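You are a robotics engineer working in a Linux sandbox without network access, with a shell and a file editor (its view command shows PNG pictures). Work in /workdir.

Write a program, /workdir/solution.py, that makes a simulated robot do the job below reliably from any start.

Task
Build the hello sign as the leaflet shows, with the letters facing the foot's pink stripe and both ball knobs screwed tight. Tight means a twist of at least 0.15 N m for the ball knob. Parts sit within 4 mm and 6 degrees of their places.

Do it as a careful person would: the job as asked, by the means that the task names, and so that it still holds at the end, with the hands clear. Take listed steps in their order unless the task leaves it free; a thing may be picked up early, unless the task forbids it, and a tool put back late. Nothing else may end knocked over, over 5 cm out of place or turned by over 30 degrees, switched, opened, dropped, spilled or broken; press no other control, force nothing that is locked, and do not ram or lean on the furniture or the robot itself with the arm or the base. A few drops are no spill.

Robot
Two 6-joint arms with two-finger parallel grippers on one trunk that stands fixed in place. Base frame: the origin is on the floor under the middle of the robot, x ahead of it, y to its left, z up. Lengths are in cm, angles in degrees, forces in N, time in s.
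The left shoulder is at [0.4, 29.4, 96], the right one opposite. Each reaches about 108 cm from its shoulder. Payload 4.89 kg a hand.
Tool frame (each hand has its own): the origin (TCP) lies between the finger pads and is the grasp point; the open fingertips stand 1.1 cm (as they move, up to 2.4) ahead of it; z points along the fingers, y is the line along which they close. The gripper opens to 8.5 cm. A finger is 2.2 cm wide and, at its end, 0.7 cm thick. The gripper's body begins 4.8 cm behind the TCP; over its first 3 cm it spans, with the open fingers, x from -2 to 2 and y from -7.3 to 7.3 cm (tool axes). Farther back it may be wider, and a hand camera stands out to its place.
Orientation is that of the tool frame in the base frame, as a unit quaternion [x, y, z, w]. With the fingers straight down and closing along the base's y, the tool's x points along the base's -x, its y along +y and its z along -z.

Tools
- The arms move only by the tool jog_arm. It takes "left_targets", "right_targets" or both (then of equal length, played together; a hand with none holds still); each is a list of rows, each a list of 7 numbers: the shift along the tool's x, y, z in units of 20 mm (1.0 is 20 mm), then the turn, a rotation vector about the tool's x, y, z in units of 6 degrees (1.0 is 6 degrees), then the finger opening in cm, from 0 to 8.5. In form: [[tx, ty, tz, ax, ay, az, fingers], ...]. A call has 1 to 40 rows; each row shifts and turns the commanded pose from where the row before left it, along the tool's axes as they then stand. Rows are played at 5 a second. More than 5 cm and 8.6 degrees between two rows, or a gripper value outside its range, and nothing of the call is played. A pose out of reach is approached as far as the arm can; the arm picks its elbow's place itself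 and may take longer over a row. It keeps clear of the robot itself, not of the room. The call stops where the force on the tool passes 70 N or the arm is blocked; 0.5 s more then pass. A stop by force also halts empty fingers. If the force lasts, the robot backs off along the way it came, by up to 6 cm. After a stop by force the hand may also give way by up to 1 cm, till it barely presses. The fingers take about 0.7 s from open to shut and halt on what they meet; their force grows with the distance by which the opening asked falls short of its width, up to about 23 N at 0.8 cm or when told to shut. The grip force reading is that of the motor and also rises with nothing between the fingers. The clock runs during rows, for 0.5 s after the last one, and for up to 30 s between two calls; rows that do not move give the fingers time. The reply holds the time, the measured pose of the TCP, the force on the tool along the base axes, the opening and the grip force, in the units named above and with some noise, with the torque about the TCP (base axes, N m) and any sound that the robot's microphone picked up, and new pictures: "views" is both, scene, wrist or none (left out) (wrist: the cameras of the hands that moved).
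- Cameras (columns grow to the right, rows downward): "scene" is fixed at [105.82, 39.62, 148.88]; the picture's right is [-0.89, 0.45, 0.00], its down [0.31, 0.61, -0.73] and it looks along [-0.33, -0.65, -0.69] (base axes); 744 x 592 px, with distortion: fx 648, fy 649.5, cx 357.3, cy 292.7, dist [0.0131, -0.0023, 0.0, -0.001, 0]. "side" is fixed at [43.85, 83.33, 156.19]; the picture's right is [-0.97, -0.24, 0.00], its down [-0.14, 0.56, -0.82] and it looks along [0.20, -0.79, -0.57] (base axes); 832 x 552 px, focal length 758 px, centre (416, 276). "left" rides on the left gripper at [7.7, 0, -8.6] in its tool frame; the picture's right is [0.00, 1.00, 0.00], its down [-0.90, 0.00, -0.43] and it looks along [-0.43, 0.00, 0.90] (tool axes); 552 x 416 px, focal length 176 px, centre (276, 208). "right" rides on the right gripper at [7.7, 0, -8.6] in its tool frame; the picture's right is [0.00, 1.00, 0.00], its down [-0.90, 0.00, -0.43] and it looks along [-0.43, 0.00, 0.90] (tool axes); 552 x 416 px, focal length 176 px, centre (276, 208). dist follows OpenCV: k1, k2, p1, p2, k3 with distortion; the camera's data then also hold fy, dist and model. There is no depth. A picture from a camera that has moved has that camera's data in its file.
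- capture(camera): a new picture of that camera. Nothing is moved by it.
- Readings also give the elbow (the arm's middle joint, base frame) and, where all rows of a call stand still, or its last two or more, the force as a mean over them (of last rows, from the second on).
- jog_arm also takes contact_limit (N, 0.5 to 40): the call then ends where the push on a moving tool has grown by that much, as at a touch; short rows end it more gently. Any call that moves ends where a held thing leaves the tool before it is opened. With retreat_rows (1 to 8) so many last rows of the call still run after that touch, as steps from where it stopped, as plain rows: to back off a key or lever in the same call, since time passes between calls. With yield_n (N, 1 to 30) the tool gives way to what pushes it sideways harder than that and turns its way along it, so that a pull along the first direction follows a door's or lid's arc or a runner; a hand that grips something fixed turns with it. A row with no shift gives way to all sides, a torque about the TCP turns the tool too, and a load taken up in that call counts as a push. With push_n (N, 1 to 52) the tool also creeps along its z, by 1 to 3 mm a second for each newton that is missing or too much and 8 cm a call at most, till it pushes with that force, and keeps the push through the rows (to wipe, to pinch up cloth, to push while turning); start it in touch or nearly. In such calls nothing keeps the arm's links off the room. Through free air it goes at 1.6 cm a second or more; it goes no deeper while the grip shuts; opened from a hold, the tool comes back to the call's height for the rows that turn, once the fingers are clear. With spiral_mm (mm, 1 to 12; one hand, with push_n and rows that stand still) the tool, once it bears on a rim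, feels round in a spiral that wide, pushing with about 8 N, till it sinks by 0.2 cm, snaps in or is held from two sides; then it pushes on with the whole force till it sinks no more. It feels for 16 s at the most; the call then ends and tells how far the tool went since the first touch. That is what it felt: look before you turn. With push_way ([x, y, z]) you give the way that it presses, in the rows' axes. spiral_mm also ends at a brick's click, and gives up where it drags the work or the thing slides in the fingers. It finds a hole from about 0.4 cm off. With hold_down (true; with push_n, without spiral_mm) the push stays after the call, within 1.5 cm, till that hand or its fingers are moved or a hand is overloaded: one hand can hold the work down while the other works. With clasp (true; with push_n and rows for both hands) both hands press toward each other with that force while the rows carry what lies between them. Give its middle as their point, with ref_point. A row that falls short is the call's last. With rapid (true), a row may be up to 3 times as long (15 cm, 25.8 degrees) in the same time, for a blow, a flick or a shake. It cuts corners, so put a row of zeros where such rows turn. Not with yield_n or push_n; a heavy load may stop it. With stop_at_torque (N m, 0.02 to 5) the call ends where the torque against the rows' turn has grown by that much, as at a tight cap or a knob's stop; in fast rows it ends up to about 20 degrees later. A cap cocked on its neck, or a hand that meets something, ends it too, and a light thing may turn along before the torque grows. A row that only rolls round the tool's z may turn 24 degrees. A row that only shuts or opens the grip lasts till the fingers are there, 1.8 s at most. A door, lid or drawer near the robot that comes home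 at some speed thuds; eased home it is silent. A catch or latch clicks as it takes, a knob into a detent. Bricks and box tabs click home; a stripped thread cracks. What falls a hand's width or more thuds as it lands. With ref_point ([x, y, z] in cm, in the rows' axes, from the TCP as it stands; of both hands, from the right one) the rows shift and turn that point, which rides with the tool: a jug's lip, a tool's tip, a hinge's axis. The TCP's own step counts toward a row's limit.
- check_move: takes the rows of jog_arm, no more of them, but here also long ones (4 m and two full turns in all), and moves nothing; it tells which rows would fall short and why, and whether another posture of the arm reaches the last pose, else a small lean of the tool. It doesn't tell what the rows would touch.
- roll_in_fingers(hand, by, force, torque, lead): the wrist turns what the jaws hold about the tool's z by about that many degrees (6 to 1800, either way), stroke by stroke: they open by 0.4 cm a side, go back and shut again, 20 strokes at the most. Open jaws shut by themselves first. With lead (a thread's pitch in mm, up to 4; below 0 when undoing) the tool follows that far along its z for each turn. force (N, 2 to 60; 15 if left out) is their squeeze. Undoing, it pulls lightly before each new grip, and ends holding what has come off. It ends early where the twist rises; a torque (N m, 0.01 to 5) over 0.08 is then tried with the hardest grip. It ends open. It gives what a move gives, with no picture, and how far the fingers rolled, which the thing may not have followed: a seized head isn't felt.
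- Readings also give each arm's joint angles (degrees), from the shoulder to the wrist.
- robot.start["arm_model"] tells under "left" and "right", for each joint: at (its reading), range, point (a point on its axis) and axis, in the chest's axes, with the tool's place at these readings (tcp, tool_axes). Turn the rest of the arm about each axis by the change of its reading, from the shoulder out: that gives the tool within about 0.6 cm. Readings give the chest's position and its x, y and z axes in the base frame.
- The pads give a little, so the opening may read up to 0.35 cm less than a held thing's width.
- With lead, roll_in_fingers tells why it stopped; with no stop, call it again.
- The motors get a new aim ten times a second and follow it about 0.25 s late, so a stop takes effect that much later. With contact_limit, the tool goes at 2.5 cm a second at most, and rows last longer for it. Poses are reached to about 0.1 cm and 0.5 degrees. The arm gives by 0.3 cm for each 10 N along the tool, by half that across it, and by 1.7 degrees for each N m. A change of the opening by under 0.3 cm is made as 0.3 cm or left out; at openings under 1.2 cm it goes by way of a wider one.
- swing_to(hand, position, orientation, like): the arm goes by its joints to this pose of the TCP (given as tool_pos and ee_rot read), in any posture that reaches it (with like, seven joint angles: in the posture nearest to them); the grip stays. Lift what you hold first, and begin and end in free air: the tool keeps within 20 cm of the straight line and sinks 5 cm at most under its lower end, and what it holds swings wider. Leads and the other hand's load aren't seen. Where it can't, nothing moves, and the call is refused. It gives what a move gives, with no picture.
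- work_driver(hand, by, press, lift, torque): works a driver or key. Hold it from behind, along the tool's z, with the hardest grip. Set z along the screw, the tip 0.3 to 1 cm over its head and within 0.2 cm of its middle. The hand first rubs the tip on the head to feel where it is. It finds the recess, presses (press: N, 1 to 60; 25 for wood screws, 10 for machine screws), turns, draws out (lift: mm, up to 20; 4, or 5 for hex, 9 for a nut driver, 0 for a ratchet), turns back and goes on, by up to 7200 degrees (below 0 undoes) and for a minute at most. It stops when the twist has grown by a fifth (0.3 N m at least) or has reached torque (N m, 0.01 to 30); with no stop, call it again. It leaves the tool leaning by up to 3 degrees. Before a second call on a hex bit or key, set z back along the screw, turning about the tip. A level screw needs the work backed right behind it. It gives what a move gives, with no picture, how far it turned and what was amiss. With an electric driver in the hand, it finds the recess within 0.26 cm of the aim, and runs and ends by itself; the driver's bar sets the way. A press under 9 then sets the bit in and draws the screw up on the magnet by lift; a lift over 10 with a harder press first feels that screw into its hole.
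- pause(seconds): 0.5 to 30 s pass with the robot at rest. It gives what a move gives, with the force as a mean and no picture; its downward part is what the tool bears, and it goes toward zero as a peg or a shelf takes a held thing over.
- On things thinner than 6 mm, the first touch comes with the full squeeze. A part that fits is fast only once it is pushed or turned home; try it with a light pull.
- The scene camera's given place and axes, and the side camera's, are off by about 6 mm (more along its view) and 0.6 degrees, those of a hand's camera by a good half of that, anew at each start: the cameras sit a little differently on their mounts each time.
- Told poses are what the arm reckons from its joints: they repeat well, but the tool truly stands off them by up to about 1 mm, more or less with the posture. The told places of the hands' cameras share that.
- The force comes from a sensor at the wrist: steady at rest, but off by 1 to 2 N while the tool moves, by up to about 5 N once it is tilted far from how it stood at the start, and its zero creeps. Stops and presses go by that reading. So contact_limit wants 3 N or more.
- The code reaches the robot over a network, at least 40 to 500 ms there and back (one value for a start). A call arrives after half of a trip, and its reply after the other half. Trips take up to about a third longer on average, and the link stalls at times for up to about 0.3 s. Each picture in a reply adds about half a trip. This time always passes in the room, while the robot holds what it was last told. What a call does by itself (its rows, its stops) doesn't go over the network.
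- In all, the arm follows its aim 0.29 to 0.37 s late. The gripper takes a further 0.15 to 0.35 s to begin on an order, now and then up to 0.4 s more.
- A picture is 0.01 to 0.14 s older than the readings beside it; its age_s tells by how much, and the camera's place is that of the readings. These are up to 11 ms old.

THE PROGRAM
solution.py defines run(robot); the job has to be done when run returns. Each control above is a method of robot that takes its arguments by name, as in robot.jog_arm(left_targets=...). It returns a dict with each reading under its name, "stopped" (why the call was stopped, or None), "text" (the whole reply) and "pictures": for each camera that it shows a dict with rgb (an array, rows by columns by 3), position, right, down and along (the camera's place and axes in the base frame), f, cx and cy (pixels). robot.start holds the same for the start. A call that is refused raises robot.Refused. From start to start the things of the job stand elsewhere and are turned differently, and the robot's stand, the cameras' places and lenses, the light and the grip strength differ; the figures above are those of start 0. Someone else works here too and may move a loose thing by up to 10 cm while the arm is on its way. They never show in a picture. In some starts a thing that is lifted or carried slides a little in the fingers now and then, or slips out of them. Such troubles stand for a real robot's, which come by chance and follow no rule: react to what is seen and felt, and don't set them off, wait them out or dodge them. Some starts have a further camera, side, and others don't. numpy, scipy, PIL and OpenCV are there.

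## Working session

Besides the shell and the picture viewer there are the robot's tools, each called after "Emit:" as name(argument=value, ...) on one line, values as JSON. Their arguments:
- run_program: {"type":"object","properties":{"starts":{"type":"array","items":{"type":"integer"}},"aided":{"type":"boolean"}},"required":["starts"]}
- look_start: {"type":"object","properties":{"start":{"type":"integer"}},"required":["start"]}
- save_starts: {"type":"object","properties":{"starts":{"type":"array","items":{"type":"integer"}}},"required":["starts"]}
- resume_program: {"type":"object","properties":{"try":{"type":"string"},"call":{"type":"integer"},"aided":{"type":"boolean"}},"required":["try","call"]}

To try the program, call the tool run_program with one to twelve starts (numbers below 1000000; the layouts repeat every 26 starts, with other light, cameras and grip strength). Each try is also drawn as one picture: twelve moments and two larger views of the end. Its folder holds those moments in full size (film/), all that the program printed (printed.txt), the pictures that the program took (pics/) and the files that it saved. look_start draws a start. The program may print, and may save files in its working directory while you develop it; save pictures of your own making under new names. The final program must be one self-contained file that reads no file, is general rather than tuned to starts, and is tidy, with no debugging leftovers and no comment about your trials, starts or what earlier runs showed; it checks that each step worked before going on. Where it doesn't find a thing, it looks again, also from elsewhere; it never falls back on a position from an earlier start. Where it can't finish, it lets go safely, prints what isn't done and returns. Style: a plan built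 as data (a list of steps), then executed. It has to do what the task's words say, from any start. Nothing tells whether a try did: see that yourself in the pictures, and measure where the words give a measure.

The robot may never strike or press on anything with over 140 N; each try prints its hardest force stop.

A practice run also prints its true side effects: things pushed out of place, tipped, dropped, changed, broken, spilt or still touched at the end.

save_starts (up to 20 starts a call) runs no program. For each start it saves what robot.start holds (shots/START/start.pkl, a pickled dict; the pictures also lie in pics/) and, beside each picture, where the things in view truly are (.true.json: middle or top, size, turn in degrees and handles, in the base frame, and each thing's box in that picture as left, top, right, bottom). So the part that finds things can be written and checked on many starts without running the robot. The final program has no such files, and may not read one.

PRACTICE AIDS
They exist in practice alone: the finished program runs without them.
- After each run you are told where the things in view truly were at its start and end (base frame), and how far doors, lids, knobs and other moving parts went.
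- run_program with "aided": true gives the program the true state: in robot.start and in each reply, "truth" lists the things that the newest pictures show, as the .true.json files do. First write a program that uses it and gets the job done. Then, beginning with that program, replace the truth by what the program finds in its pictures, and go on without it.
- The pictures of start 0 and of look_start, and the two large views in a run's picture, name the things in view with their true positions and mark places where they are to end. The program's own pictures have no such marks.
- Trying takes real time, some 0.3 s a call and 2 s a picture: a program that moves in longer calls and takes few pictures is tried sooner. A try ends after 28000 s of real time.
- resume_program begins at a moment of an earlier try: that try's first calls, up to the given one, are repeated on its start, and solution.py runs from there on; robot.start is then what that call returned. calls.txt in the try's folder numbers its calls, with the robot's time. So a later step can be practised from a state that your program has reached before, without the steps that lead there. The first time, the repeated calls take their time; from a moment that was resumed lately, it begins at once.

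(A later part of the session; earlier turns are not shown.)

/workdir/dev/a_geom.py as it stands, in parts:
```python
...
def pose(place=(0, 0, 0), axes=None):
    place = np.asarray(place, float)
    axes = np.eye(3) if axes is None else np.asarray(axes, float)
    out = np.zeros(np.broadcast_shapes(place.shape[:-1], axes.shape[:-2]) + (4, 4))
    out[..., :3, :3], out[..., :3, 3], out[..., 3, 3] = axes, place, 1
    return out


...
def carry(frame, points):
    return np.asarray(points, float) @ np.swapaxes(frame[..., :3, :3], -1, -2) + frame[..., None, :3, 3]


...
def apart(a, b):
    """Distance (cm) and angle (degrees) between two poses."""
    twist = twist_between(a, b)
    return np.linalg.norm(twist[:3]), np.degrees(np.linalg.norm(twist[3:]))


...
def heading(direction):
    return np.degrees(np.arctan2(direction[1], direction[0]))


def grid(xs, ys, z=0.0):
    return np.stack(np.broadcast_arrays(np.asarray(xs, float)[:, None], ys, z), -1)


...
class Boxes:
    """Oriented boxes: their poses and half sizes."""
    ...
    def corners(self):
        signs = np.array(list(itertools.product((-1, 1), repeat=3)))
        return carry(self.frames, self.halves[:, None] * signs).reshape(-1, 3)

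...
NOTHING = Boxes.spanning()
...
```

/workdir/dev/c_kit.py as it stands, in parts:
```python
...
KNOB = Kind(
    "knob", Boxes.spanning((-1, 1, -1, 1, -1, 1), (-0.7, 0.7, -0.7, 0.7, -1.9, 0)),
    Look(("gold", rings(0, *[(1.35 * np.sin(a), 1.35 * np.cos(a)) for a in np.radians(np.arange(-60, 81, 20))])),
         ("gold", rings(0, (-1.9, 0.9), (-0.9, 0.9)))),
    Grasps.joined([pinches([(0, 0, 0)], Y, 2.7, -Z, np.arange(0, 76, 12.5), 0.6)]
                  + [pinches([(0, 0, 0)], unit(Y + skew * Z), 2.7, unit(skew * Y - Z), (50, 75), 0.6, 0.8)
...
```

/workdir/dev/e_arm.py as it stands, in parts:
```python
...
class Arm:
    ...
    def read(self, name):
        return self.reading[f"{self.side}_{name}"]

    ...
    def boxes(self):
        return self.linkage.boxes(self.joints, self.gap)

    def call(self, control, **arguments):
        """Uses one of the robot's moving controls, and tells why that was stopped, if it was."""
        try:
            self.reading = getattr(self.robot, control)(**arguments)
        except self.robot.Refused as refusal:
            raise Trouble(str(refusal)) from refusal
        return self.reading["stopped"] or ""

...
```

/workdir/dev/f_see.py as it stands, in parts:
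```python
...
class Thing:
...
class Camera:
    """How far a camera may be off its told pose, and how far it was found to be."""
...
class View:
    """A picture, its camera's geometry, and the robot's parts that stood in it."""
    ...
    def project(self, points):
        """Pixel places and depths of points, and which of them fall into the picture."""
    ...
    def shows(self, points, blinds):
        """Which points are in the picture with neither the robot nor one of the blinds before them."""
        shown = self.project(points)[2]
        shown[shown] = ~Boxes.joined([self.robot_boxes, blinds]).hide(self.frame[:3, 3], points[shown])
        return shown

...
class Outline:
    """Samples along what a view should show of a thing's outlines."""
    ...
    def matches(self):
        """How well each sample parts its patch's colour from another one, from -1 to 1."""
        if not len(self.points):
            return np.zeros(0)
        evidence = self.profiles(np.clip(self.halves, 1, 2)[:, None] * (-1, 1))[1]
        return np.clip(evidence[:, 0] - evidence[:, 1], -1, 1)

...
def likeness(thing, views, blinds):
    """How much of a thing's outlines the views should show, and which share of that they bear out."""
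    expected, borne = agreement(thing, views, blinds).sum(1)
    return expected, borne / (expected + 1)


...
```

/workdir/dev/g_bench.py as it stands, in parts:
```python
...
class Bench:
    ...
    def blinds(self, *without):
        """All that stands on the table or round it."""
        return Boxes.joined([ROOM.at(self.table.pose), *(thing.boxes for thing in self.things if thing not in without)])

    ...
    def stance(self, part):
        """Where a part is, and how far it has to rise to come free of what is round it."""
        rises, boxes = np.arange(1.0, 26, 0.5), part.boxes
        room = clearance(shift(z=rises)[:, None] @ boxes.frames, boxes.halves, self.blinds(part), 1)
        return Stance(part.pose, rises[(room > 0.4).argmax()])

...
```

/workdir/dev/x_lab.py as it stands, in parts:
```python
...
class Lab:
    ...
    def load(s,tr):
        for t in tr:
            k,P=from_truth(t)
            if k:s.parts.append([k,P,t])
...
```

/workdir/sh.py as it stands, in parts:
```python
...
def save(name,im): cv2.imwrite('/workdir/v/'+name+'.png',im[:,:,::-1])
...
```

```bash
cd /workdir && cat > dev/x_log.py <<'EOF'


# ---------------------------------------------------------------- dev only
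import pickle, time, traceback, types
np.set_printoptions(precision=2,suppress=True,linewidth=200)
NAMES={'foot':'sign foot','post':'grooved post','rail':'top rail','knob':'ball knob','heart':'heart topper','tulip block':'tulip block','tile holder':'tile holder'}
D=types.SimpleNamespace(truth=[],n=0,b=None,f=open('log.txt','w'),caps=open('caps.pkl','wb'),t=0)
def log(*a):print(*a,file=D.f,flush=True)
def who(k=3,n=5):return '<'.join(f.name for f in traceback.extract_stack()[-k:-k-n:-1] if not f.name.startswith(('<','w_')))
def terr(th):
    k=th.kind;n=NAMES.get(k.name,'letter tile' if 'letter' in k.name else 'wooden tulip' if 'tulip' in k.name else None)
    c=[t for t in D.truth if t['name']==n]
    if not c or th.pose is None:return ''
    cs=k.boxes.corners();mid=carry(th.pose,[(cs.min(0)+cs.max(0))/2 if k is not KNOB else (0,0,-.275)])[0]
    t=min(c,key=lambda t:np.linalg.norm(t['centre']-mid));tilt=np.degrees(np.arccos(np.clip(th.pose[2,2],-1,1)))
    return f"err {mid-t['centre']} yaw {(heading(th.pose[:3,0])-t['yaw']+180)%360-180:.0f} tilt {tilt:.0f}/{t['tilt']}"
class Logged:
    def __init__(s,robot):s._r=robot;s.start=robot.start;s.Refused=robot.Refused
    def __getattr__(s,name):
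        def w_call(**kw):
            r=getattr(s._r,name)(**kw);D.n+=1;D.t=r.get('t',D.t)
            h='left' if 'left_targets' in kw else 'right' if 'right_targets' in kw else D.b.arm.side
            if name=='capture':
                if 'truth' in r:D.truth=list({(t['name'],tuple(t['centre'])):t for t in (D.truth if D.last=='capture' else [])+r['truth']}.values())
                D.pic=r['pictures'][kw['camera']];log(' ',D.n,'capture',kw['camera'],who(3,4))
            else:log(' ',D.n,name,who(5),len(kw.get(h+'_targets',[])),{k:v for k,v in kw.items() if 'targets' not in k and k!='views'} or '',D.t,r.get(h+'_tool_pos'),r.get(h+'_contact_force'),r.get(h+'_finger_gap'),r.get('stopped') or '',*[l for l in r['text'].split('\n') if 'sound' in l or (name=='roll_in_fingers' and 'roll' in l)])
            D.last=name;D.text=r['text']
            return r
        return w_call
def wrap(cls,name):
    def deco(f):
        old=getattr(cls,name);setattr(cls,name,lambda *a,**k:f(old,*a,**k))
    return deco
@wrap(Builder,'__init__')
def w_init(old,b,*a):D.b=b;D.last='';old(b,*a)
@wrap(Eyes,'capture')
def w_cap(old,e,name=None):
    v=old(e,name);m=e.mover
    pickle.dump(dict(n=D.n,cam=name or e.arm.side,pic=D.pic,boxes=(v.robot_boxes.frames,v.robot_boxes.halves),error=v.camera.error,hue=v.table_hue,table=e.bench.table.pose,
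        things=[(t.kind.name,t.pose,t.seated) for t in e.bench.things],truth=D.truth,tool=e.arm.tool,gap=e.arm.gap,joints=e.arm.joints,held=m.part and (e.bench.things.index(m.part),m.hold),who=who(3,4)),D.caps);D.caps.flush()
    return v
_find=find
def find(kind,views,table,blinds,*a,**k):
    t,lead=_find(kind,views,table,blinds,*a,**k)
    log('FIND',D.n,kind.name,len(views),'lead %.0f'%lead,*(['like %.0f %.2f'%likeness(t,views,blinds),t.middle,terr(t)] if t else ['NONE']))
    return t,lead
@wrap(Eyes,'refit')
def w_refit(old,e,t,views,spread,*a):
    p=t.pose;before=terr(t);r=old(e,t,views,spread,*a)
    log('REFIT',D.n,who(3,2),t.kind.name,r,'like %.0f %.2f'%likeness(t,views,e.bench.blinds(t)),'moved %.2f %.1f'%apart(p,t.pose),'|',before,'->',terr(t));return r
@wrap(Eyes,'survey')
def w_survey(old,e):
    old(e);log('TABLE',e.bench.table.pose[:3,3],heading(e.bench.table.pose[:3,0]),[c.error*[1,1,1,57,57,57] for c in e.cameras.values()])
@wrap(Builder,'carry')
def w_carry(old,b,part,m,src):
    g=part.kind.grasps;sl=lambda P:round(np.degrees(np.arccos(min(1,-(P@g.tools[m.grasp])[2,2]))))
    log('CARRY',D.n,part.kind.name,'last' if m.last else 'host' if m.stance.host else 'table','cost %.1f'%m.cost,'g',m.grasp,g.widths[m.grasp],'slants',sl(m.source),sl(m.target),'wider',m.wider,'to',m.target[:3,3]);old(b,part,m,src)
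@wrap(Builder,'do')
def w_do(old,b,step):
    log('STEP',D.n,step.title,'t',D.t,'cpu %.0f'%time.process_time());old(b,step)
    log('DONE',D.n,*[l for l in D.text.split('\n') if 'hardest' in l])
    pickle.dump(dict(table=b.bench.table.pose,things=[(t.kind.name,t.pose,t.sure,t.seated) for t in b.bench.things],errors={k:c.error for k,c in b.eyes.cameras.items()},idle=(b.bench.idle_arm.frames,b.bench.idle_arm.halves),
        todo=[(s.title,b.bench.things.index(b.part_for[s]) if s in b.part_for else None) for s in b.todo[1:]],side=b.arm.side),open(f'state{D.n}.pkl','wb'))
_print=print
def print(*a,**k):
    _print(*a,**k)
    if 'file' not in k:log('PRINT',D.n,*a)
_run=run
def run(robot):
    pickle.dump(dict(robot.start),open('start.pkl','wb'))
    _run(Logged(robot));log('END',D.n,D.t,'cpu %.0f'%time.process_time())
EOF
cat > mkd.sh <<'EOF'
#!/bin/bash
./mk.sh a_geom.py b_arm.py c_kit.py d_plan.py e_arm.py f_see.py g_bench.py h_eyes.py i_build.py "$@"
EOF
chmod +x mkd.sh; ./mkd.sh x_log.py
```

```text
(no output)
```

Emit:
run_program(starts=[3], aided=true)

```text
start 3: the program ran to its end; ended at 1355 s after 951 calls; force stops 0; side effects: sg post0 is still touched; picture: runs/032_start3/film.png
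truly, at the start (base frame, cm): sign foot middle [74.8, -33.7, 76.0], turned -102.0 degrees; grooved post middle [89.6, -18.6, 75.2], turned 177.0 degrees; grooved post middle [90.6, -51.2, 75.2], turned -6.0 degrees; letter tile middle [84.5, -38.4, 75.9], turned -101.0 degrees; letter tile middle [74.8, 6.2, 75.9], turned 24.0 degrees; letter tile middle [98.9, -11.7, 75.9], turned 101.0 degrees; letter tile middle [66.0, -23.2, 75.9], turned -99.0 degrees; letter tile middle [77.3, -17.1, 75.9], turned -176.0 degrees; top rail middle [57.6, -41.4, 74.6], turned 93.0 degrees; heart topper middle [64.0, -58.7, 78.3], turned -90.0 degrees; wooden tulip middle [64.1, -53.1, 82.3], turned -90.0 degrees; wooden tulip middle [64.0, -42.0, 79.8], turned -90.0 degrees; wooden tulip middle [63.9, -47.7, 81.1], turned -90.0 degrees; ball knob middle [60.0, -24.4, 75.3], turned 146.0 degrees; ball knob middle [72.3, -53.0, 75.3], turned 147.0 degrees; tile holder middle [72.5, -9.0, 75.1], turned -90.0 degrees
truly, at the end (base frame, cm): sign foot middle [74.8, -33.7, 76.0], turned -102.0 degrees; grooved post middle [19.3, -18.9, 110.6], turned 25.0 degrees; grooved post middle [75.6, -29.7, 87.0], turned -102.0 degrees; letter tile middle [84.5, -38.4, 75.9], turned -101.0 degrees; letter tile middle [74.8, 6.2, 75.9], turned 24.0 degrees; letter tile middle [63.5, 5.4, 74.7], turned -90.0 degrees; letter tile middle [66.0, -23.2, 75.9], turned -99.0 degrees; letter tile middle [77.3, -17.1, 75.9], turned -176.0 degrees; top rail middle [57.6, -41.4, 74.6], turned 93.0 degrees; heart topper middle [63.9, -58.7, 78.3], turned -90.0 degrees; wooden tulip middle [64.2, -53.1, 82.3], turned -90.0 degrees; wooden tulip middle [63.9, -41.8, 79.8], turned -75.0 degrees;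 wooden tulip middle [63.9, -47.4, 81.0], turned -83.0 degrees; ball knob middle [60.0, -24.4, 75.3], turned 146.0 degrees; ball knob middle [73.0, -50.2, 75.3], turned 77.0 degrees
Trouble while trying to plug in the left post: the post is not seen in its place.
Trouble while trying to plug in the left post: the post does not find its way in.
Trouble while trying to plug in the left post: the post does not find its way in.
Trouble while trying to plug in the left post: the post does not find its way in.
Trouble while trying to plug in the left post: the post does not find its way in.
Trouble while trying to plug in the left post: the post does not find its way in.
Not done: plug in the left post; slide in the letter O; slide in the letter L; slide in the letter L; slide in the letter E; slide in the letter H; put on the top rail; screw on the right knob; screw on the left knob; plug in the heart; plug in the yellow tulip; plug in the red tulip; plug in the purple tulip; draw the hand back
```

```bash
cd /workdir; grep -v '^  ' runs/032_start3/log.txt | cut -c1-230 | head -90
```

```text
STEP 0 find the parts t 0 cpu 1
FIND 32 foot 12 lead 32 like 1761 0.38 [ 74.67 -33.87  76.  ] err [-0.13 -0.17 -0.  ] yaw 180 tilt 0/0
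FIND 32 red tulip 12 lead 6 like 231 0.38 [ 64.24 -53.11  88.78] err [ 0.14 -0.01 -0.02] yaw 161 tilt 0/1
FIND 32 purple tulip 12 lead -17 like 266 0.29 [ 63.96 -47.75  86.28] err [ 0.06 -0.05 -0.07] yaw 159 tilt 0/1
FIND 32 yellow tulip 12 lead 19 like 275 0.41 [ 64.04 -42.1   83.78] err [ 0.04 -0.1  -0.02] yaw 168 tilt 0/0
FIND 32 tulip block 12 lead 191 like 831 0.59 [ 64.01 -50.57  75.58] err [ 0.01 -0.07 -0.02] yaw -180 tilt 0/0
FIND 32 tile holder 12 lead 193 like 1507 0.49 [72.54 -9.39 74.49] 
FIND 32 heart 12 lead 25 like 59 0.75 [ 64.05 -58.81  78.88] err [ 0.05 -0.11  0.03] yaw -178 tilt 0/0
FIND 32 letter H 12 lead 22 like 423 0.66 [ 77.32 -17.15  75.89] err [ 0.02 -0.05 -0.01] yaw 1 tilt 0/0
FIND 32 letter E 12 lead 7 like 394 0.61 [ 66.05 -23.24  75.88] err [ 0.05 -0.04 -0.02] yaw 1 tilt 0/0
FIND 32 letter L 12 lead 0 like 258 0.68 [ 99.03 -11.82  75.89] err [ 0.13 -0.12 -0.01] yaw -0 tilt 0/0
FIND 32 letter O 12 lead 19 like 295 0.44 [ 84.77 -38.5   75.88] err [ 0.27 -0.1  -0.02] yaw -179 tilt 0/0
FIND 32 letter L 12 lead 2 like 267 0.61 [ 97.88 -11.48  76.72] err [-1.02  0.22  0.82] yaw 2 tilt 4/0
FIND 32 post 12 lead 6 like 735 0.72 [ 90.81 -50.2   75.18] err [ 0.1  -0.1  -0.02] yaw -180 tilt 90/90
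FIND 32 post 12 lead 6 like 983 0.63 [ 89.6  -19.77  75.19] err [ 0.06 -0.07 -0.01] yaw 0 tilt 90/90
FIND 32 rail 12 lead 65 like 132 0.90 [ 91.17 -48.15  75.28] err [33.57 -6.75  0.68] yaw -8 tilt 90/0
FIND 32 knob 12 lead 14 like 121 0.76 [ 60.45 -24.71  75.33] err [ 0.23 -0.16 -0.04] yaw -2 tilt 75/75
FIND 32 knob 12 lead 10 like 62 0.74 [ 72.56 -53.22  75.33] err [ 0.04 -0.08 -0.04] yaw 1 tilt 75/75
TABLE [ 55.5  -68.51  73.95] 0.006427988439792345 [array([0.08, 0.31, 0.3 , 0.19, 0.29, 0.17]), array([ 0.05, -0.92, -0.17, -0.29,  0.02,  0.47])]
FIND 34 red tulip 13 lead 48 like 195 0.59 [ 64.25 -53.09  88.78] err [ 0.15  0.01 -0.02] yaw 156 tilt 0/1
FIND 37 purple tulip 14 lead 32 like 271 0.50 [ 63.94 -47.88  86.28] err [ 0.04 -0.18 -0.07] yaw 155 tilt 0/1
FIND 40 letter E 15 lead 4 like 500 0.67 [ 66.03 -23.21  75.88] err [ 0.03 -0.01 -0.02] yaw 0 tilt 0/0
FIND 43 letter E 16 lead 12 like 647 0.67 [ 66.04 -23.21  75.88] err [ 0.04 -0.01 -0.02] yaw 0 tilt 0/0
FIND 46 letter E 17 lead 12 like 725 0.70 [ 66.04 -23.19  75.88] err [ 0.04  0.01 -0.02] yaw 0 tilt 0/0
FIND 49 letter E 18 lead 11 like 795 0.72 [ 66.05 -23.19  75.88] err [ 0.05  0.01 -0.02] yaw 1 tilt 0/0
FIND 52 letter L 19 lead 1 like 155 0.88 [ 99.01 -11.77  75.89] err [ 0.11 -0.07 -0.01] yaw -179 tilt 180/0
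FIND 55 letter L 20 lead 2 like 207 0.88 [ 98.96 -11.78  75.89] err [ 0.06 -0.08 -0.01] yaw 180 tilt 180/0
FIND 59 letter L 21 lead 1 like 210 0.87 [ 98.75 -11.82  75.89] err [-0.15 -0.12 -0.01] yaw -0 tilt 180/0
FIND 62 letter L 22 lead 1 like 237 0.90 [ 98.77 -11.83  75.89] err [-0.13 -0.13 -0.01] yaw -0 tilt 180/0
FIND 65 letter L 23 lead 10 like 363 0.74 [74.76  6.36 75.88] err [-0.04  0.16 -0.02] yaw -180 tilt 0/0
FIND 68 letter L 24 lead 10 like 473 0.68 [74.75  6.33 75.88] err [-0.05  0.13 -0.02] yaw -179 tilt 0/0
FIND 71 letter L 25 lead 1 like 583 0.69 [74.84  6.14 75.88] err [ 0.04 -0.06 -0.02] yaw 180 tilt 180/0
FIND 74 letter L 26 lead 0 like 676 0.66 [74.76  6.32 75.89] err [-0.04  0.12 -0.01] yaw 180 tilt 0/0
FIND 77 post 27 lead 23 like 624 0.92 [ 90.79 -50.21  75.18] err [ 0.08 -0.11 -0.02] yaw 0 tilt 90/90
FIND 80 post 28 lead 3 like 1741 0.65 [ 89.67 -19.74  75.18] err [ 0.12 -0.04 -0.02] yaw 0 tilt 90/90
FIND 82 post 29 lead 22 like 1470 0.62 [ 89.67 -19.75  75.18] err [ 0.01 -2.25 -0.02] yaw -180 tilt 90/90
FIND 85 knob 30 lead 74 like 314 0.80 [ 60.33 -24.63  75.32] err [ 0.11 -0.08 -0.05] yaw -0 tilt 75/75
FIND 89 knob 31 lead 40 like 174 0.70 [ 72.54 -53.2   75.33] err [ 0.01 -0.07 -0.04] yaw 2 tilt 75/75
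DONE 89
STEP 89 have the foot within reach t 270.4 cpu 86
DONE 89
STEP 89 lay out the parts that the sign would cut off t 270.4 cpu 86
REFIT 93 check_bench letter L True like 119 0.66 moved 0.12 0.9 | err [-0.13 -0.13 -0.01] yaw -0 tilt 180/0 -> err [-0.02 -0.1  -0.01] yaw -1 tilt 180/0
CARRY 93 letter L table cost 20.7 g 78 7.4 slants 45 45 wider 0.0 to [63.49  5.49 74.58]
DONE 103
STEP 103 plug in the right post t 313.5 cpu 95
REFIT 108 check_bench post True like 56 0.54 moved 0.16 0.8 | err [ 0.08 -0.11 -0.02] yaw 0 tilt 90/90 -> err [ 0.07 -0.1  -0.02] yaw -0 tilt 90/90
CARRY 108 post table cost 20.5 g 70 2.0 slants 0 0 wider 0.0 to [ 75.5  -64.9   75.15]
REFIT 121 check_bench post True like 69 0.80 moved 0.17 0.1 | err [-0.02 -0.   -0.04] yaw 0 tilt 90/90 -> err [-0.04 -0.17 -0.04] yaw -0 tilt 90/90
CARRY 121 post host cost 10.7 g 74 2.0 slants 30 60 wider 0.0 to [ 74.02 -37.62  74.6 ]
REFIT 129 sight post True like 188 0.77 moved 0.17 0.5 | err [ 0.04 -0.03 -0.05] yaw 0 tilt 0/0 -> err [-0.05 -0.03  0.11] yaw 0 tilt 0/0
REFIT 129 sight foot True like 381 0.64 moved 0.02 0.2 | err [ 0.04 -0.01 -0.  ] yaw -180 tilt 0/0 -> err [ 0.05  0.   -0.  ] yaw -180 tilt 0/0
REFIT 141 check_bench post True like 64 0.40 moved 0.04 0.2 | err [ 0.04 -0.01 -0.05] yaw 0 tilt 0/0 -> err [ 0.02 -0.04 -0.05] yaw 0 tilt 0/0
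CARRY 141 post last cost 0.0 g 219 2.4 slants 0 0 wider 0.0 to [ 75.65 -29.78  74.6 ]
REFIT 149 sight post True like 107 0.70 moved 0.20 0.2 | err [0.02 0.05 0.02] yaw 0 tilt 0/0 -> err [ 0.03 -0.16  0.02] yaw 0 tilt 0/0
REFIT 149 sight foot True like 397 0.50 moved 0.01 0.2 | err [ 0.05  0.   -0.  ] yaw -180 tilt 0/0 -> err [ 0.04 -0.   -0.  ] yaw -180 tilt 0/0
REFIT 161 confirm post True like 119 0.72 moved 0.19 0.4 | err [ 0.06  0.01 -0.05] yaw 0 tilt 0/0 -> err [ 0.09  0.21 -0.05] yaw 1 tilt 0/0
DONE 161
STEP 161 plug in the left post t 432.4 cpu 98
REFIT 165 check_bench post True like 70 0.88 moved 0.09 0.0 | err [ 0.01 -2.25 -0.02] yaw -180 tilt 90/90 -> err [-0.05 -2.32 -0.02] yaw -180 tilt 90/90
CARRY 165 post last cost 2.5 g 76 2.0 slants 45 45 wider 0.0 to [ 74.02 -37.62  74.6 ]
REFIT 177 sight post False like 185 0.09 moved 0.00 0.0 | err [-1.33  0.47  1.97] yaw -178 tilt 1/173 -> err [-1.33  0.47  1.97] yaw -178 tilt 1/173
REFIT 177 sight foot True like 408 0.55 moved 0.03 0.0 | err [ 0.04 -0.   -0.  ] yaw -180 tilt 0/0 -> err [ 0.02  0.01 -0.  ] yaw -180 tilt 0/0
REFIT 188 confirm post False like 143 -0.04 moved 0.00 0.0 | err [-1.59 -7.8  -0.05] yaw -180 tilt 0/0 -> err [-1.59 -7.8  -0.05] yaw -180 tilt 0/0
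REFIT 191 confirm post False like 236 -0.03 moved 0.00 0.0 | err [-1.59 -7.8  -0.05] yaw -180 tilt 0/0 -> err [-1.59 -7.8  -0.05] yaw -180 tilt 0/0
REFIT 194 confirm post False like 359 0.01 moved 0.00 0.0 | err [-1.59 -7.8  -0.05] yaw -180 tilt 0/0 -> err [-1.59 -7.8  -0.05] yaw -180 tilt 0/0
PRINT 194 Trouble while trying to plug in the left post: the post is not seen in its place.
REFIT 196 confirm post False like 62 0.01 moved 0.00 0.0 | err [-1.59 -7.8  -0.05] yaw -180 tilt 0/0 -> err [-1.59 -7.8  -0.05] yaw -180 tilt 0/0
REFIT 200 confirm post False like 140 -0.01 moved 0.00 0.0 | err [-1.59 -7.8  -0.05] yaw -180 tilt 0/0 -> err [-1.59 -7.8  -0.05] yaw -180 tilt 0/0
REFIT 203 confirm post False like 296 0.01 moved 0.00 0.0 | err [-1.59 -7.8  -0.05] yaw -180 tilt 0/0 -> err [-1.59 -7.8  -0.05] yaw -180 tilt 0/0
FIND 207 post 4 lead 9 like 304 0.60 [ 66.98 -44.21  78.22] err [ 0.08 -0.33 -0.36] yaw -174 tilt 89/89
FIND 210 post 5 lead 9 like 383 0.56 [ 67.   -44.21  78.22] err [ 0.09 -0.33 -0.36] yaw -174 tilt 89/89
FIND 213 post 6 lead 9 like 425 0.55 [ 67.01 -44.21  78.22] err [ 0.1  -0.33 -0.36] yaw -174 tilt 89/89
FIND 217 post 7 lead 8 like 467 0.55 [ 67.03 -44.21  78.22] err [ 0.13 -0.33 -0.36] yaw -174 tilt 89/89
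REFIT 222 check_bench post True like 39 0.37 moved 0.01 0.0 | err [ 0.13 -0.33 -0.36] yaw -174 tilt 89/89 -> err [ 0.12 -0.33 -0.36] yaw -174 tilt 89/89
CARRY 222 post host cost 12.2 g 26 2.0 slants 44 45 wider 0.2 to [ 74.01 -37.6   74.6 ]
REFIT 233 sight post True like 117 0.54 moved 0.47 2.5 | err [ 0.07 -0.    0.11] yaw -91 tilt 0/3 -> err [-0.14  0.07  0.43] yaw -91 tilt 3/3
REFIT 233 sight foot True like 438 0.45 moved 0.04 0.1 | err [ 0.02  0.01 -0.  ] yaw -180 tilt 0/0 -> err [ 0.06  0.01 -0.  ] yaw -180 tilt 0/0
REFIT 249 sight post True like 114 0.52 moved 0.19 0.8 | err [-0.08  0.04  0.45] yaw -90 tilt 1/1 -> err [-0.1   0.05  0.43] yaw -90 tilt 1/1
REFIT 249 sight foot True like 431 0.45 moved 0.01 0.1 | err [ 0.06  0.01 -0.  ] yaw -180 tilt 0/0 -> err [ 0.06  0.   -0.  ] yaw -180 tilt 0/0
PRINT 328 Trouble while trying to plug in the left post: the post does not find its way in.
REFIT 332 sight post True like 116 0.48 moved 0.12 0.6 | err [-0.21  0.08  0.4 ] yaw -90 tilt 0/1 -> err [-0.19  0.08  0.36] yaw -90 tilt 1/1
REFIT 332 sight foot True like 435 0.38 moved 0.01 0.0 | err [ 0.06  0.   -0.  ] yaw -180 tilt 0/0 -> err [ 0.07  0.   -0.  ] yaw -180 tilt 0/0
REFIT 346 sight post True like 117 0.47 moved 0.06 0.2 | err [-0.17  0.05  0.41] yaw -90 tilt 0/0 -> err [-0.17  0.07  0.41] yaw -90 tilt 0/0
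REFIT 346 sight foot True like 430 0.46 moved 0.02 0.1 | err [ 0.07  0.   -0.  ] yaw -180 tilt 0/0 -> err [ 0.07  0.02 -0.  ] yaw -180 tilt 0/0
PRINT 431 Trouble while trying to plug in the left post: the post does not find its way in.
REFIT 435 sight post True like 118 0.51 moved 0.06 0.3 | err [-0.14  0.09  0.36] yaw -90 tilt 0/1 -> err [-0.09  0.09  0.41] yaw -90 tilt 1/1
REFIT 435 sight foot True like 436 0.38 moved 0.03 0.1 | err [ 0.07  0.02 -0.  ] yaw -180 tilt 0/0 -> err [ 0.08 -0.   -0.  ] yaw -180 tilt 0/0
REFIT 449 sight post True like 115 0.44 moved 0.07 0.3 | err [-0.14  0.06  0.35] yaw -90 tilt 0/0 -> err [-0.16  0.06  0.35] yaw -90 tilt 0/0
REFIT 449 sight foot True like 428 0.38 moved 0.01 0.0 | err [ 0.08 -0.   -0.  ] yaw -180 tilt 0/0 -> err [ 0.08 -0.01 -0.  ] yaw -180 tilt 0/0
```

View /workdir/runs/032_start3/film.png

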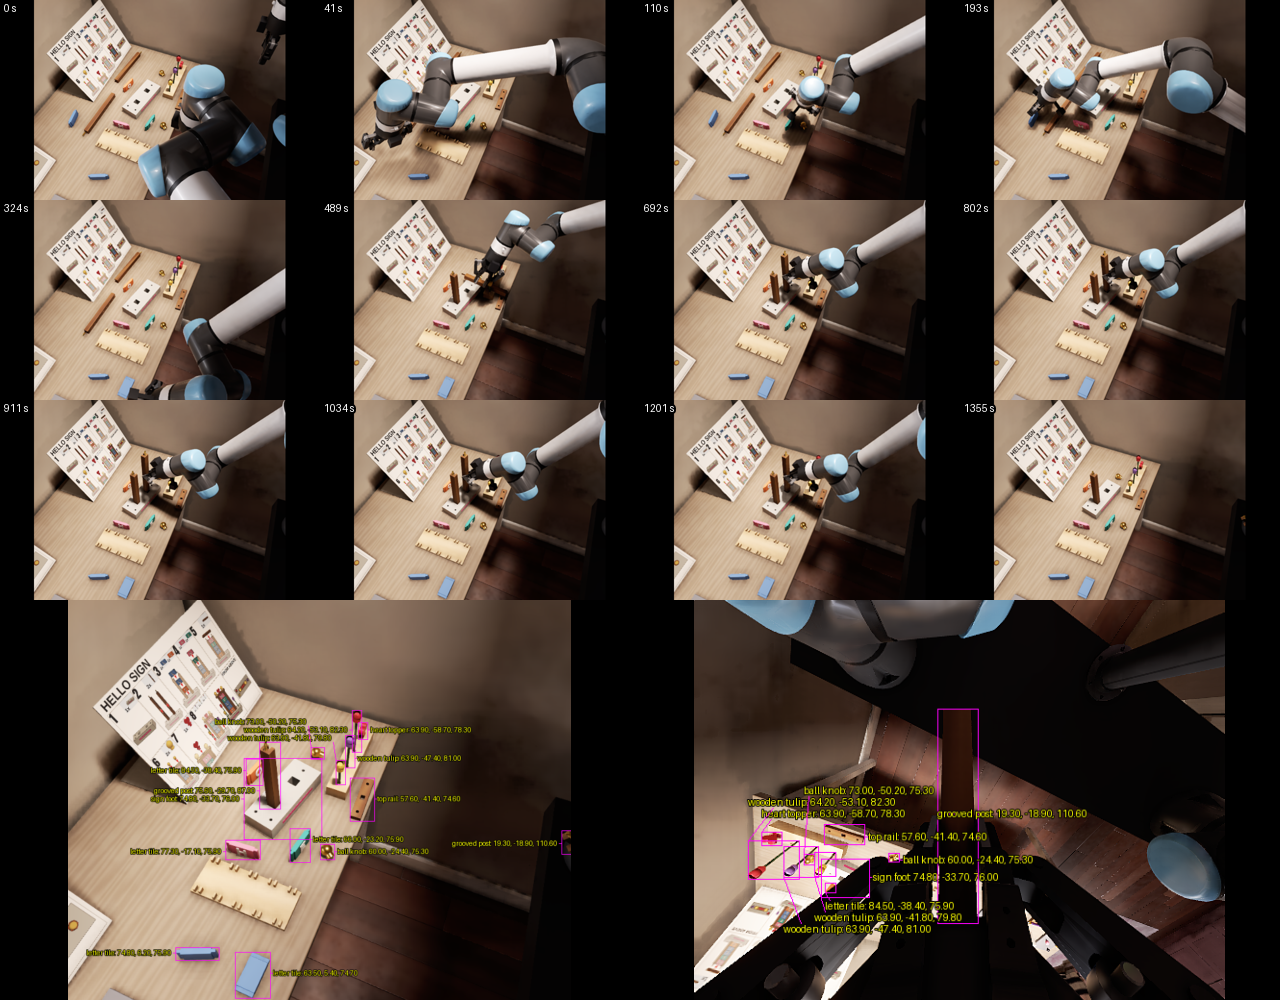

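```bash
cd /workdir
cat >> lib.py <<'EOF'
KINDS={k.name:k for k in (*PARTS,FOOT,BLOCK,HOLDER,LEAFLET)}
def caps(run):
    run=glob.glob(f'/workdir/runs/{run:03d}_*')[0] if isinstance(run,int) else run
    f=open(run+'/caps.pkl','rb');out=[]
    while True:
        try:out.append(pickle.load(f))
        except Exception:return out
def view_of(c,cams=None):
    cam=cams[c['cam']] if cams else Camera((.4,.4,.5,.4,.4,.4),c['error'])
    v=View(c['pic'],cam,Boxes(*c['boxes']));v.table_hue=c['hue'];v.n=c['n'];return v
def things_of(c):return [Thing(KINDS[n],P,True,s) for n,P,s in c['things']]
def crop(view,p,r_cm,size=260,gamma=.75):
    px,d,_=view.project(np.array([p],float));r=r_cm*view.focal[0]/d[0];f=size/2/r
    M=np.array([[f,0,size/2-f*px[0,0]],[0,f,size/2-f*px[0,1]]]);im=cv2.warpAffine(np.uint8(255*(view.rgb/255)**gamma),M,(size,size),flags=cv2.INTER_CUBIC)
    cv2.putText(im,str(getattr(view,'n','')),(2,12),0,.45,(0,255,0),1);return im,M
def crop_fit(view,thing,blinds,r_cm,p=None,size=260):
    im,M=crop(view,thing.middle if p is None else p,r_cm,size);o=Outline(thing,view,blinds)
    for q,w,k in zip(o.pixels@M[:,:2].T+M[:,2],o.weights,o.matches()):
        if w>.02:cv2.circle(im,tuple(int(x) for x in q),1,(0,255,0) if k>.3 else (255,0,0),-1)
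    return im
EOF
cat > t30.py <<'EOF'
exec(open('lib.py').read())
C=caps(32);last=C[-1];cams={k:Camera((1,)*6,[c for c in C if c['cam']==k][-1]['error']) for k in('right','scene')}
V=[view_of(c,cams) for c in C if c['n']<=90]
def best(p,n):
    p=np.array(p);vs=[v for v in V if v.shows(p[None],NOTHING)[0]];return sorted(vs,key=lambda v:v.project(p[None])[1][0]/v.focal[0])[:n]
ims=[]
for p,r in (((89,-7.3,75.2),4),((84.5,-38.4,75.9),5),((74.8,6.2,75.9),5),((98.9,-11.7,75.9),5)):
    ims+=[crop(v,p,r,230)[0] for v in best(p,7)]
sh.save('a',sh.grid(ims,7))
EOF
python3 t30.py
```

```text
(no output)
```

View /workdir/v/a.png

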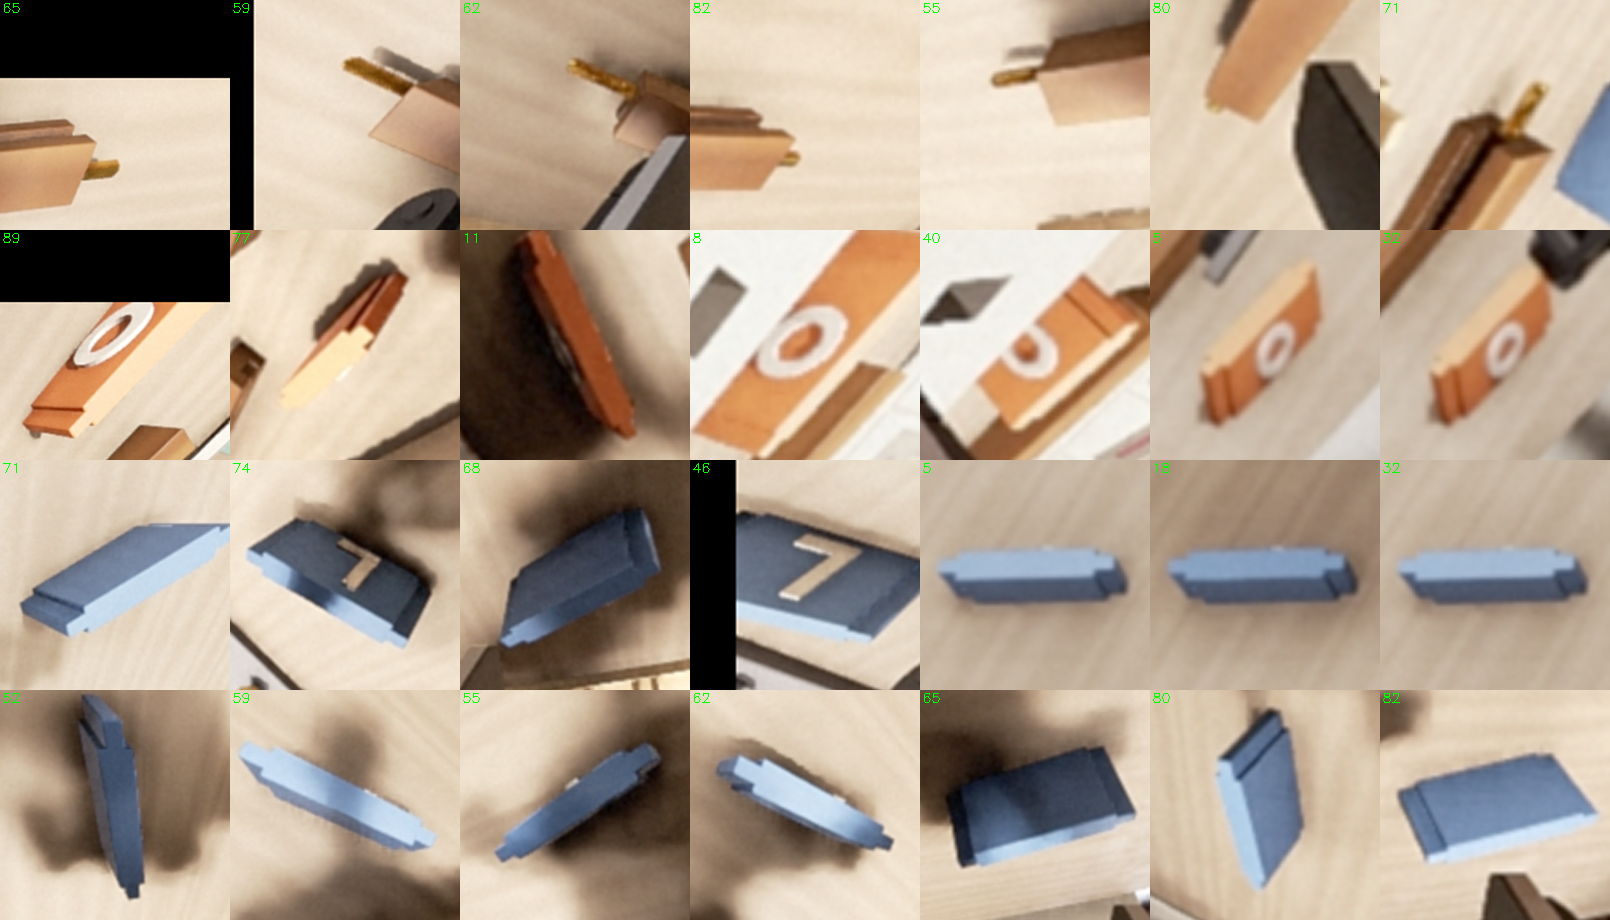

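```bash
cd /workdir && cat t12.py | head -20; cat t9.py; ls v/cal*
```

```text
exec(open('lib.py').read())
def rectv(v,P,o,ex,ey,xr,yr,ppc,step=5,gamma=.5):
    xs=np.arange(*xr,1/ppc);ys=np.arange(*yr,1/ppc)
    pts=np.array(o,float)+xs[None,:,None]*np.array(ex,float)+ys[:,None,None]*np.array(ey,float)
    px,_,ins=v.project(carry(P,pts));im=np.uint8(255*(v.colours(px)/255).clip(0,1)**gamma)*ins[...,None]
    im=np.ascontiguousarray(im.astype(np.uint8));ov=im.copy()
    for x in np.arange(np.ceil(xr[0]/step)*step,xr[1],step):
        c=int(round((x-xr[0])*ppc));cv2.line(ov,(c,0),(c,9999),(0,255,255),1);cv2.putText(im,'%g'%x,(c+1,10),0,.35,(255,255,0),1)
    for y in np.arange(np.ceil(yr[0]/step)*step,yr[1],step):
        c=int(round((y-yr[0])*ppc));cv2.line(ov,(0,c),(9999,c),(0,255,255),1);cv2.putText(im,'%g'%y,(1,c-1),0,.35,(255,255,0),1)
    return cv2.addWeighted(im,.8,ov,.2,0)
def calibrated(n):
    V,cams,tr,st=data_views(f'010_start{n}');A,E=pickle.load(open(f'v/cal{n}.pkl','rb'))
    for c,e in zip(cams,E):c.error=e
    return V,A[0][1],A,tr
if __name__=='__main__':
    ims=[]
    for n in (26,27,28,31):
        V,T,A,tr=calibrated(n)
        for k in (1,4):ims.append(rectv(V[k],T,(0,0,-74),X,Y,(-60,0),(-14,14),9))
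exec(open('lib.py').read())
out={}
for n in map(int,sys.argv[1:]):
    V,cams,tr,st=data_views(f'010_start{n}');t0=time.time()
    T=find_table(start_views(st));p0=T.pose.copy()
    top=carry(T.pose,grid(np.arange(2.,38),np.arange(2.,80)))
    for v in V:v.balance(top,NOTHING)
    T.pose=to_table_end(T.pose,np.arange(-14,8,.5),V)
    Lf=find_leaflet(V,T.pose)
    F=find(FOOT,V,T.pose,Lf.boxes)[0]
    A=[T,Lf,F];bl=lambda t:Boxes.joined([a.boxes for a in A[1:] if a is not t])
    fit(A,V,bl,ON_TABLE,(8,6,4,3,2,2),cameras=cams)
    l=inverse(T.pose)@Lf.pose;E=[]
    print(n,'tab',T.pose[:2,3],'leaf',l[:2,3],round(heading(l[:,0]),1),np.array([likeness(a,V,bl(a))[1] for a in A]),round(time.time()-t0,1))
    for k in (RED_TULIP,PURPLE_TULIP,YELLOW_TULIP,HEART,BLOCK,HOLDER,TILE_H,TILE_E,TILE_L,TILE_L,TILE_O,POST,POST,RAIL,KNOB,KNOB):
        t0=time.time();th,lead=find(k,V,T.pose,bl(None))
        if th is None:print('   NONE',k.name);continue
        A.append(th);e=error(th,tr)
        if e:E.append(e[0])
        if len(sys.argv)<4 or e and (np.abs(e[0]).max()>.3 or e[1]>8):print('   ',k.name,e and e[0],e and round(e[1]),'like %.2f lead %.0f t %.1f'%(likeness(th,V,bl(th))[1],lead,time.time()-t0))
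    print('   median',np.median(E,0),'mad',np.median(np.abs(E-np.median(E,0)),0))
    out[n]=([(a.kind.name,a.pose) for a in A],[c.error for c in cams])
for n in out:pickle.dump(out[n],open(f"v/cal{n}.pkl","wb"))
sh.save('a',sh.grid([draw(v,A,bl,1.6)[:480] for v in (V[1],V[4],V[5],V[9])],2))
v/cal.pkl
v/cal26.pkl
v/cal27.pkl
v/cal28.pkl
v/cal29.pkl
v/cal30.pkl
v/cal31.pkl
v/cal32.pkl
v/cal33.pkl
v/cal34.pkl
v/cal35.pkl
v/cal36.pkl
v/cal37.pkl
```

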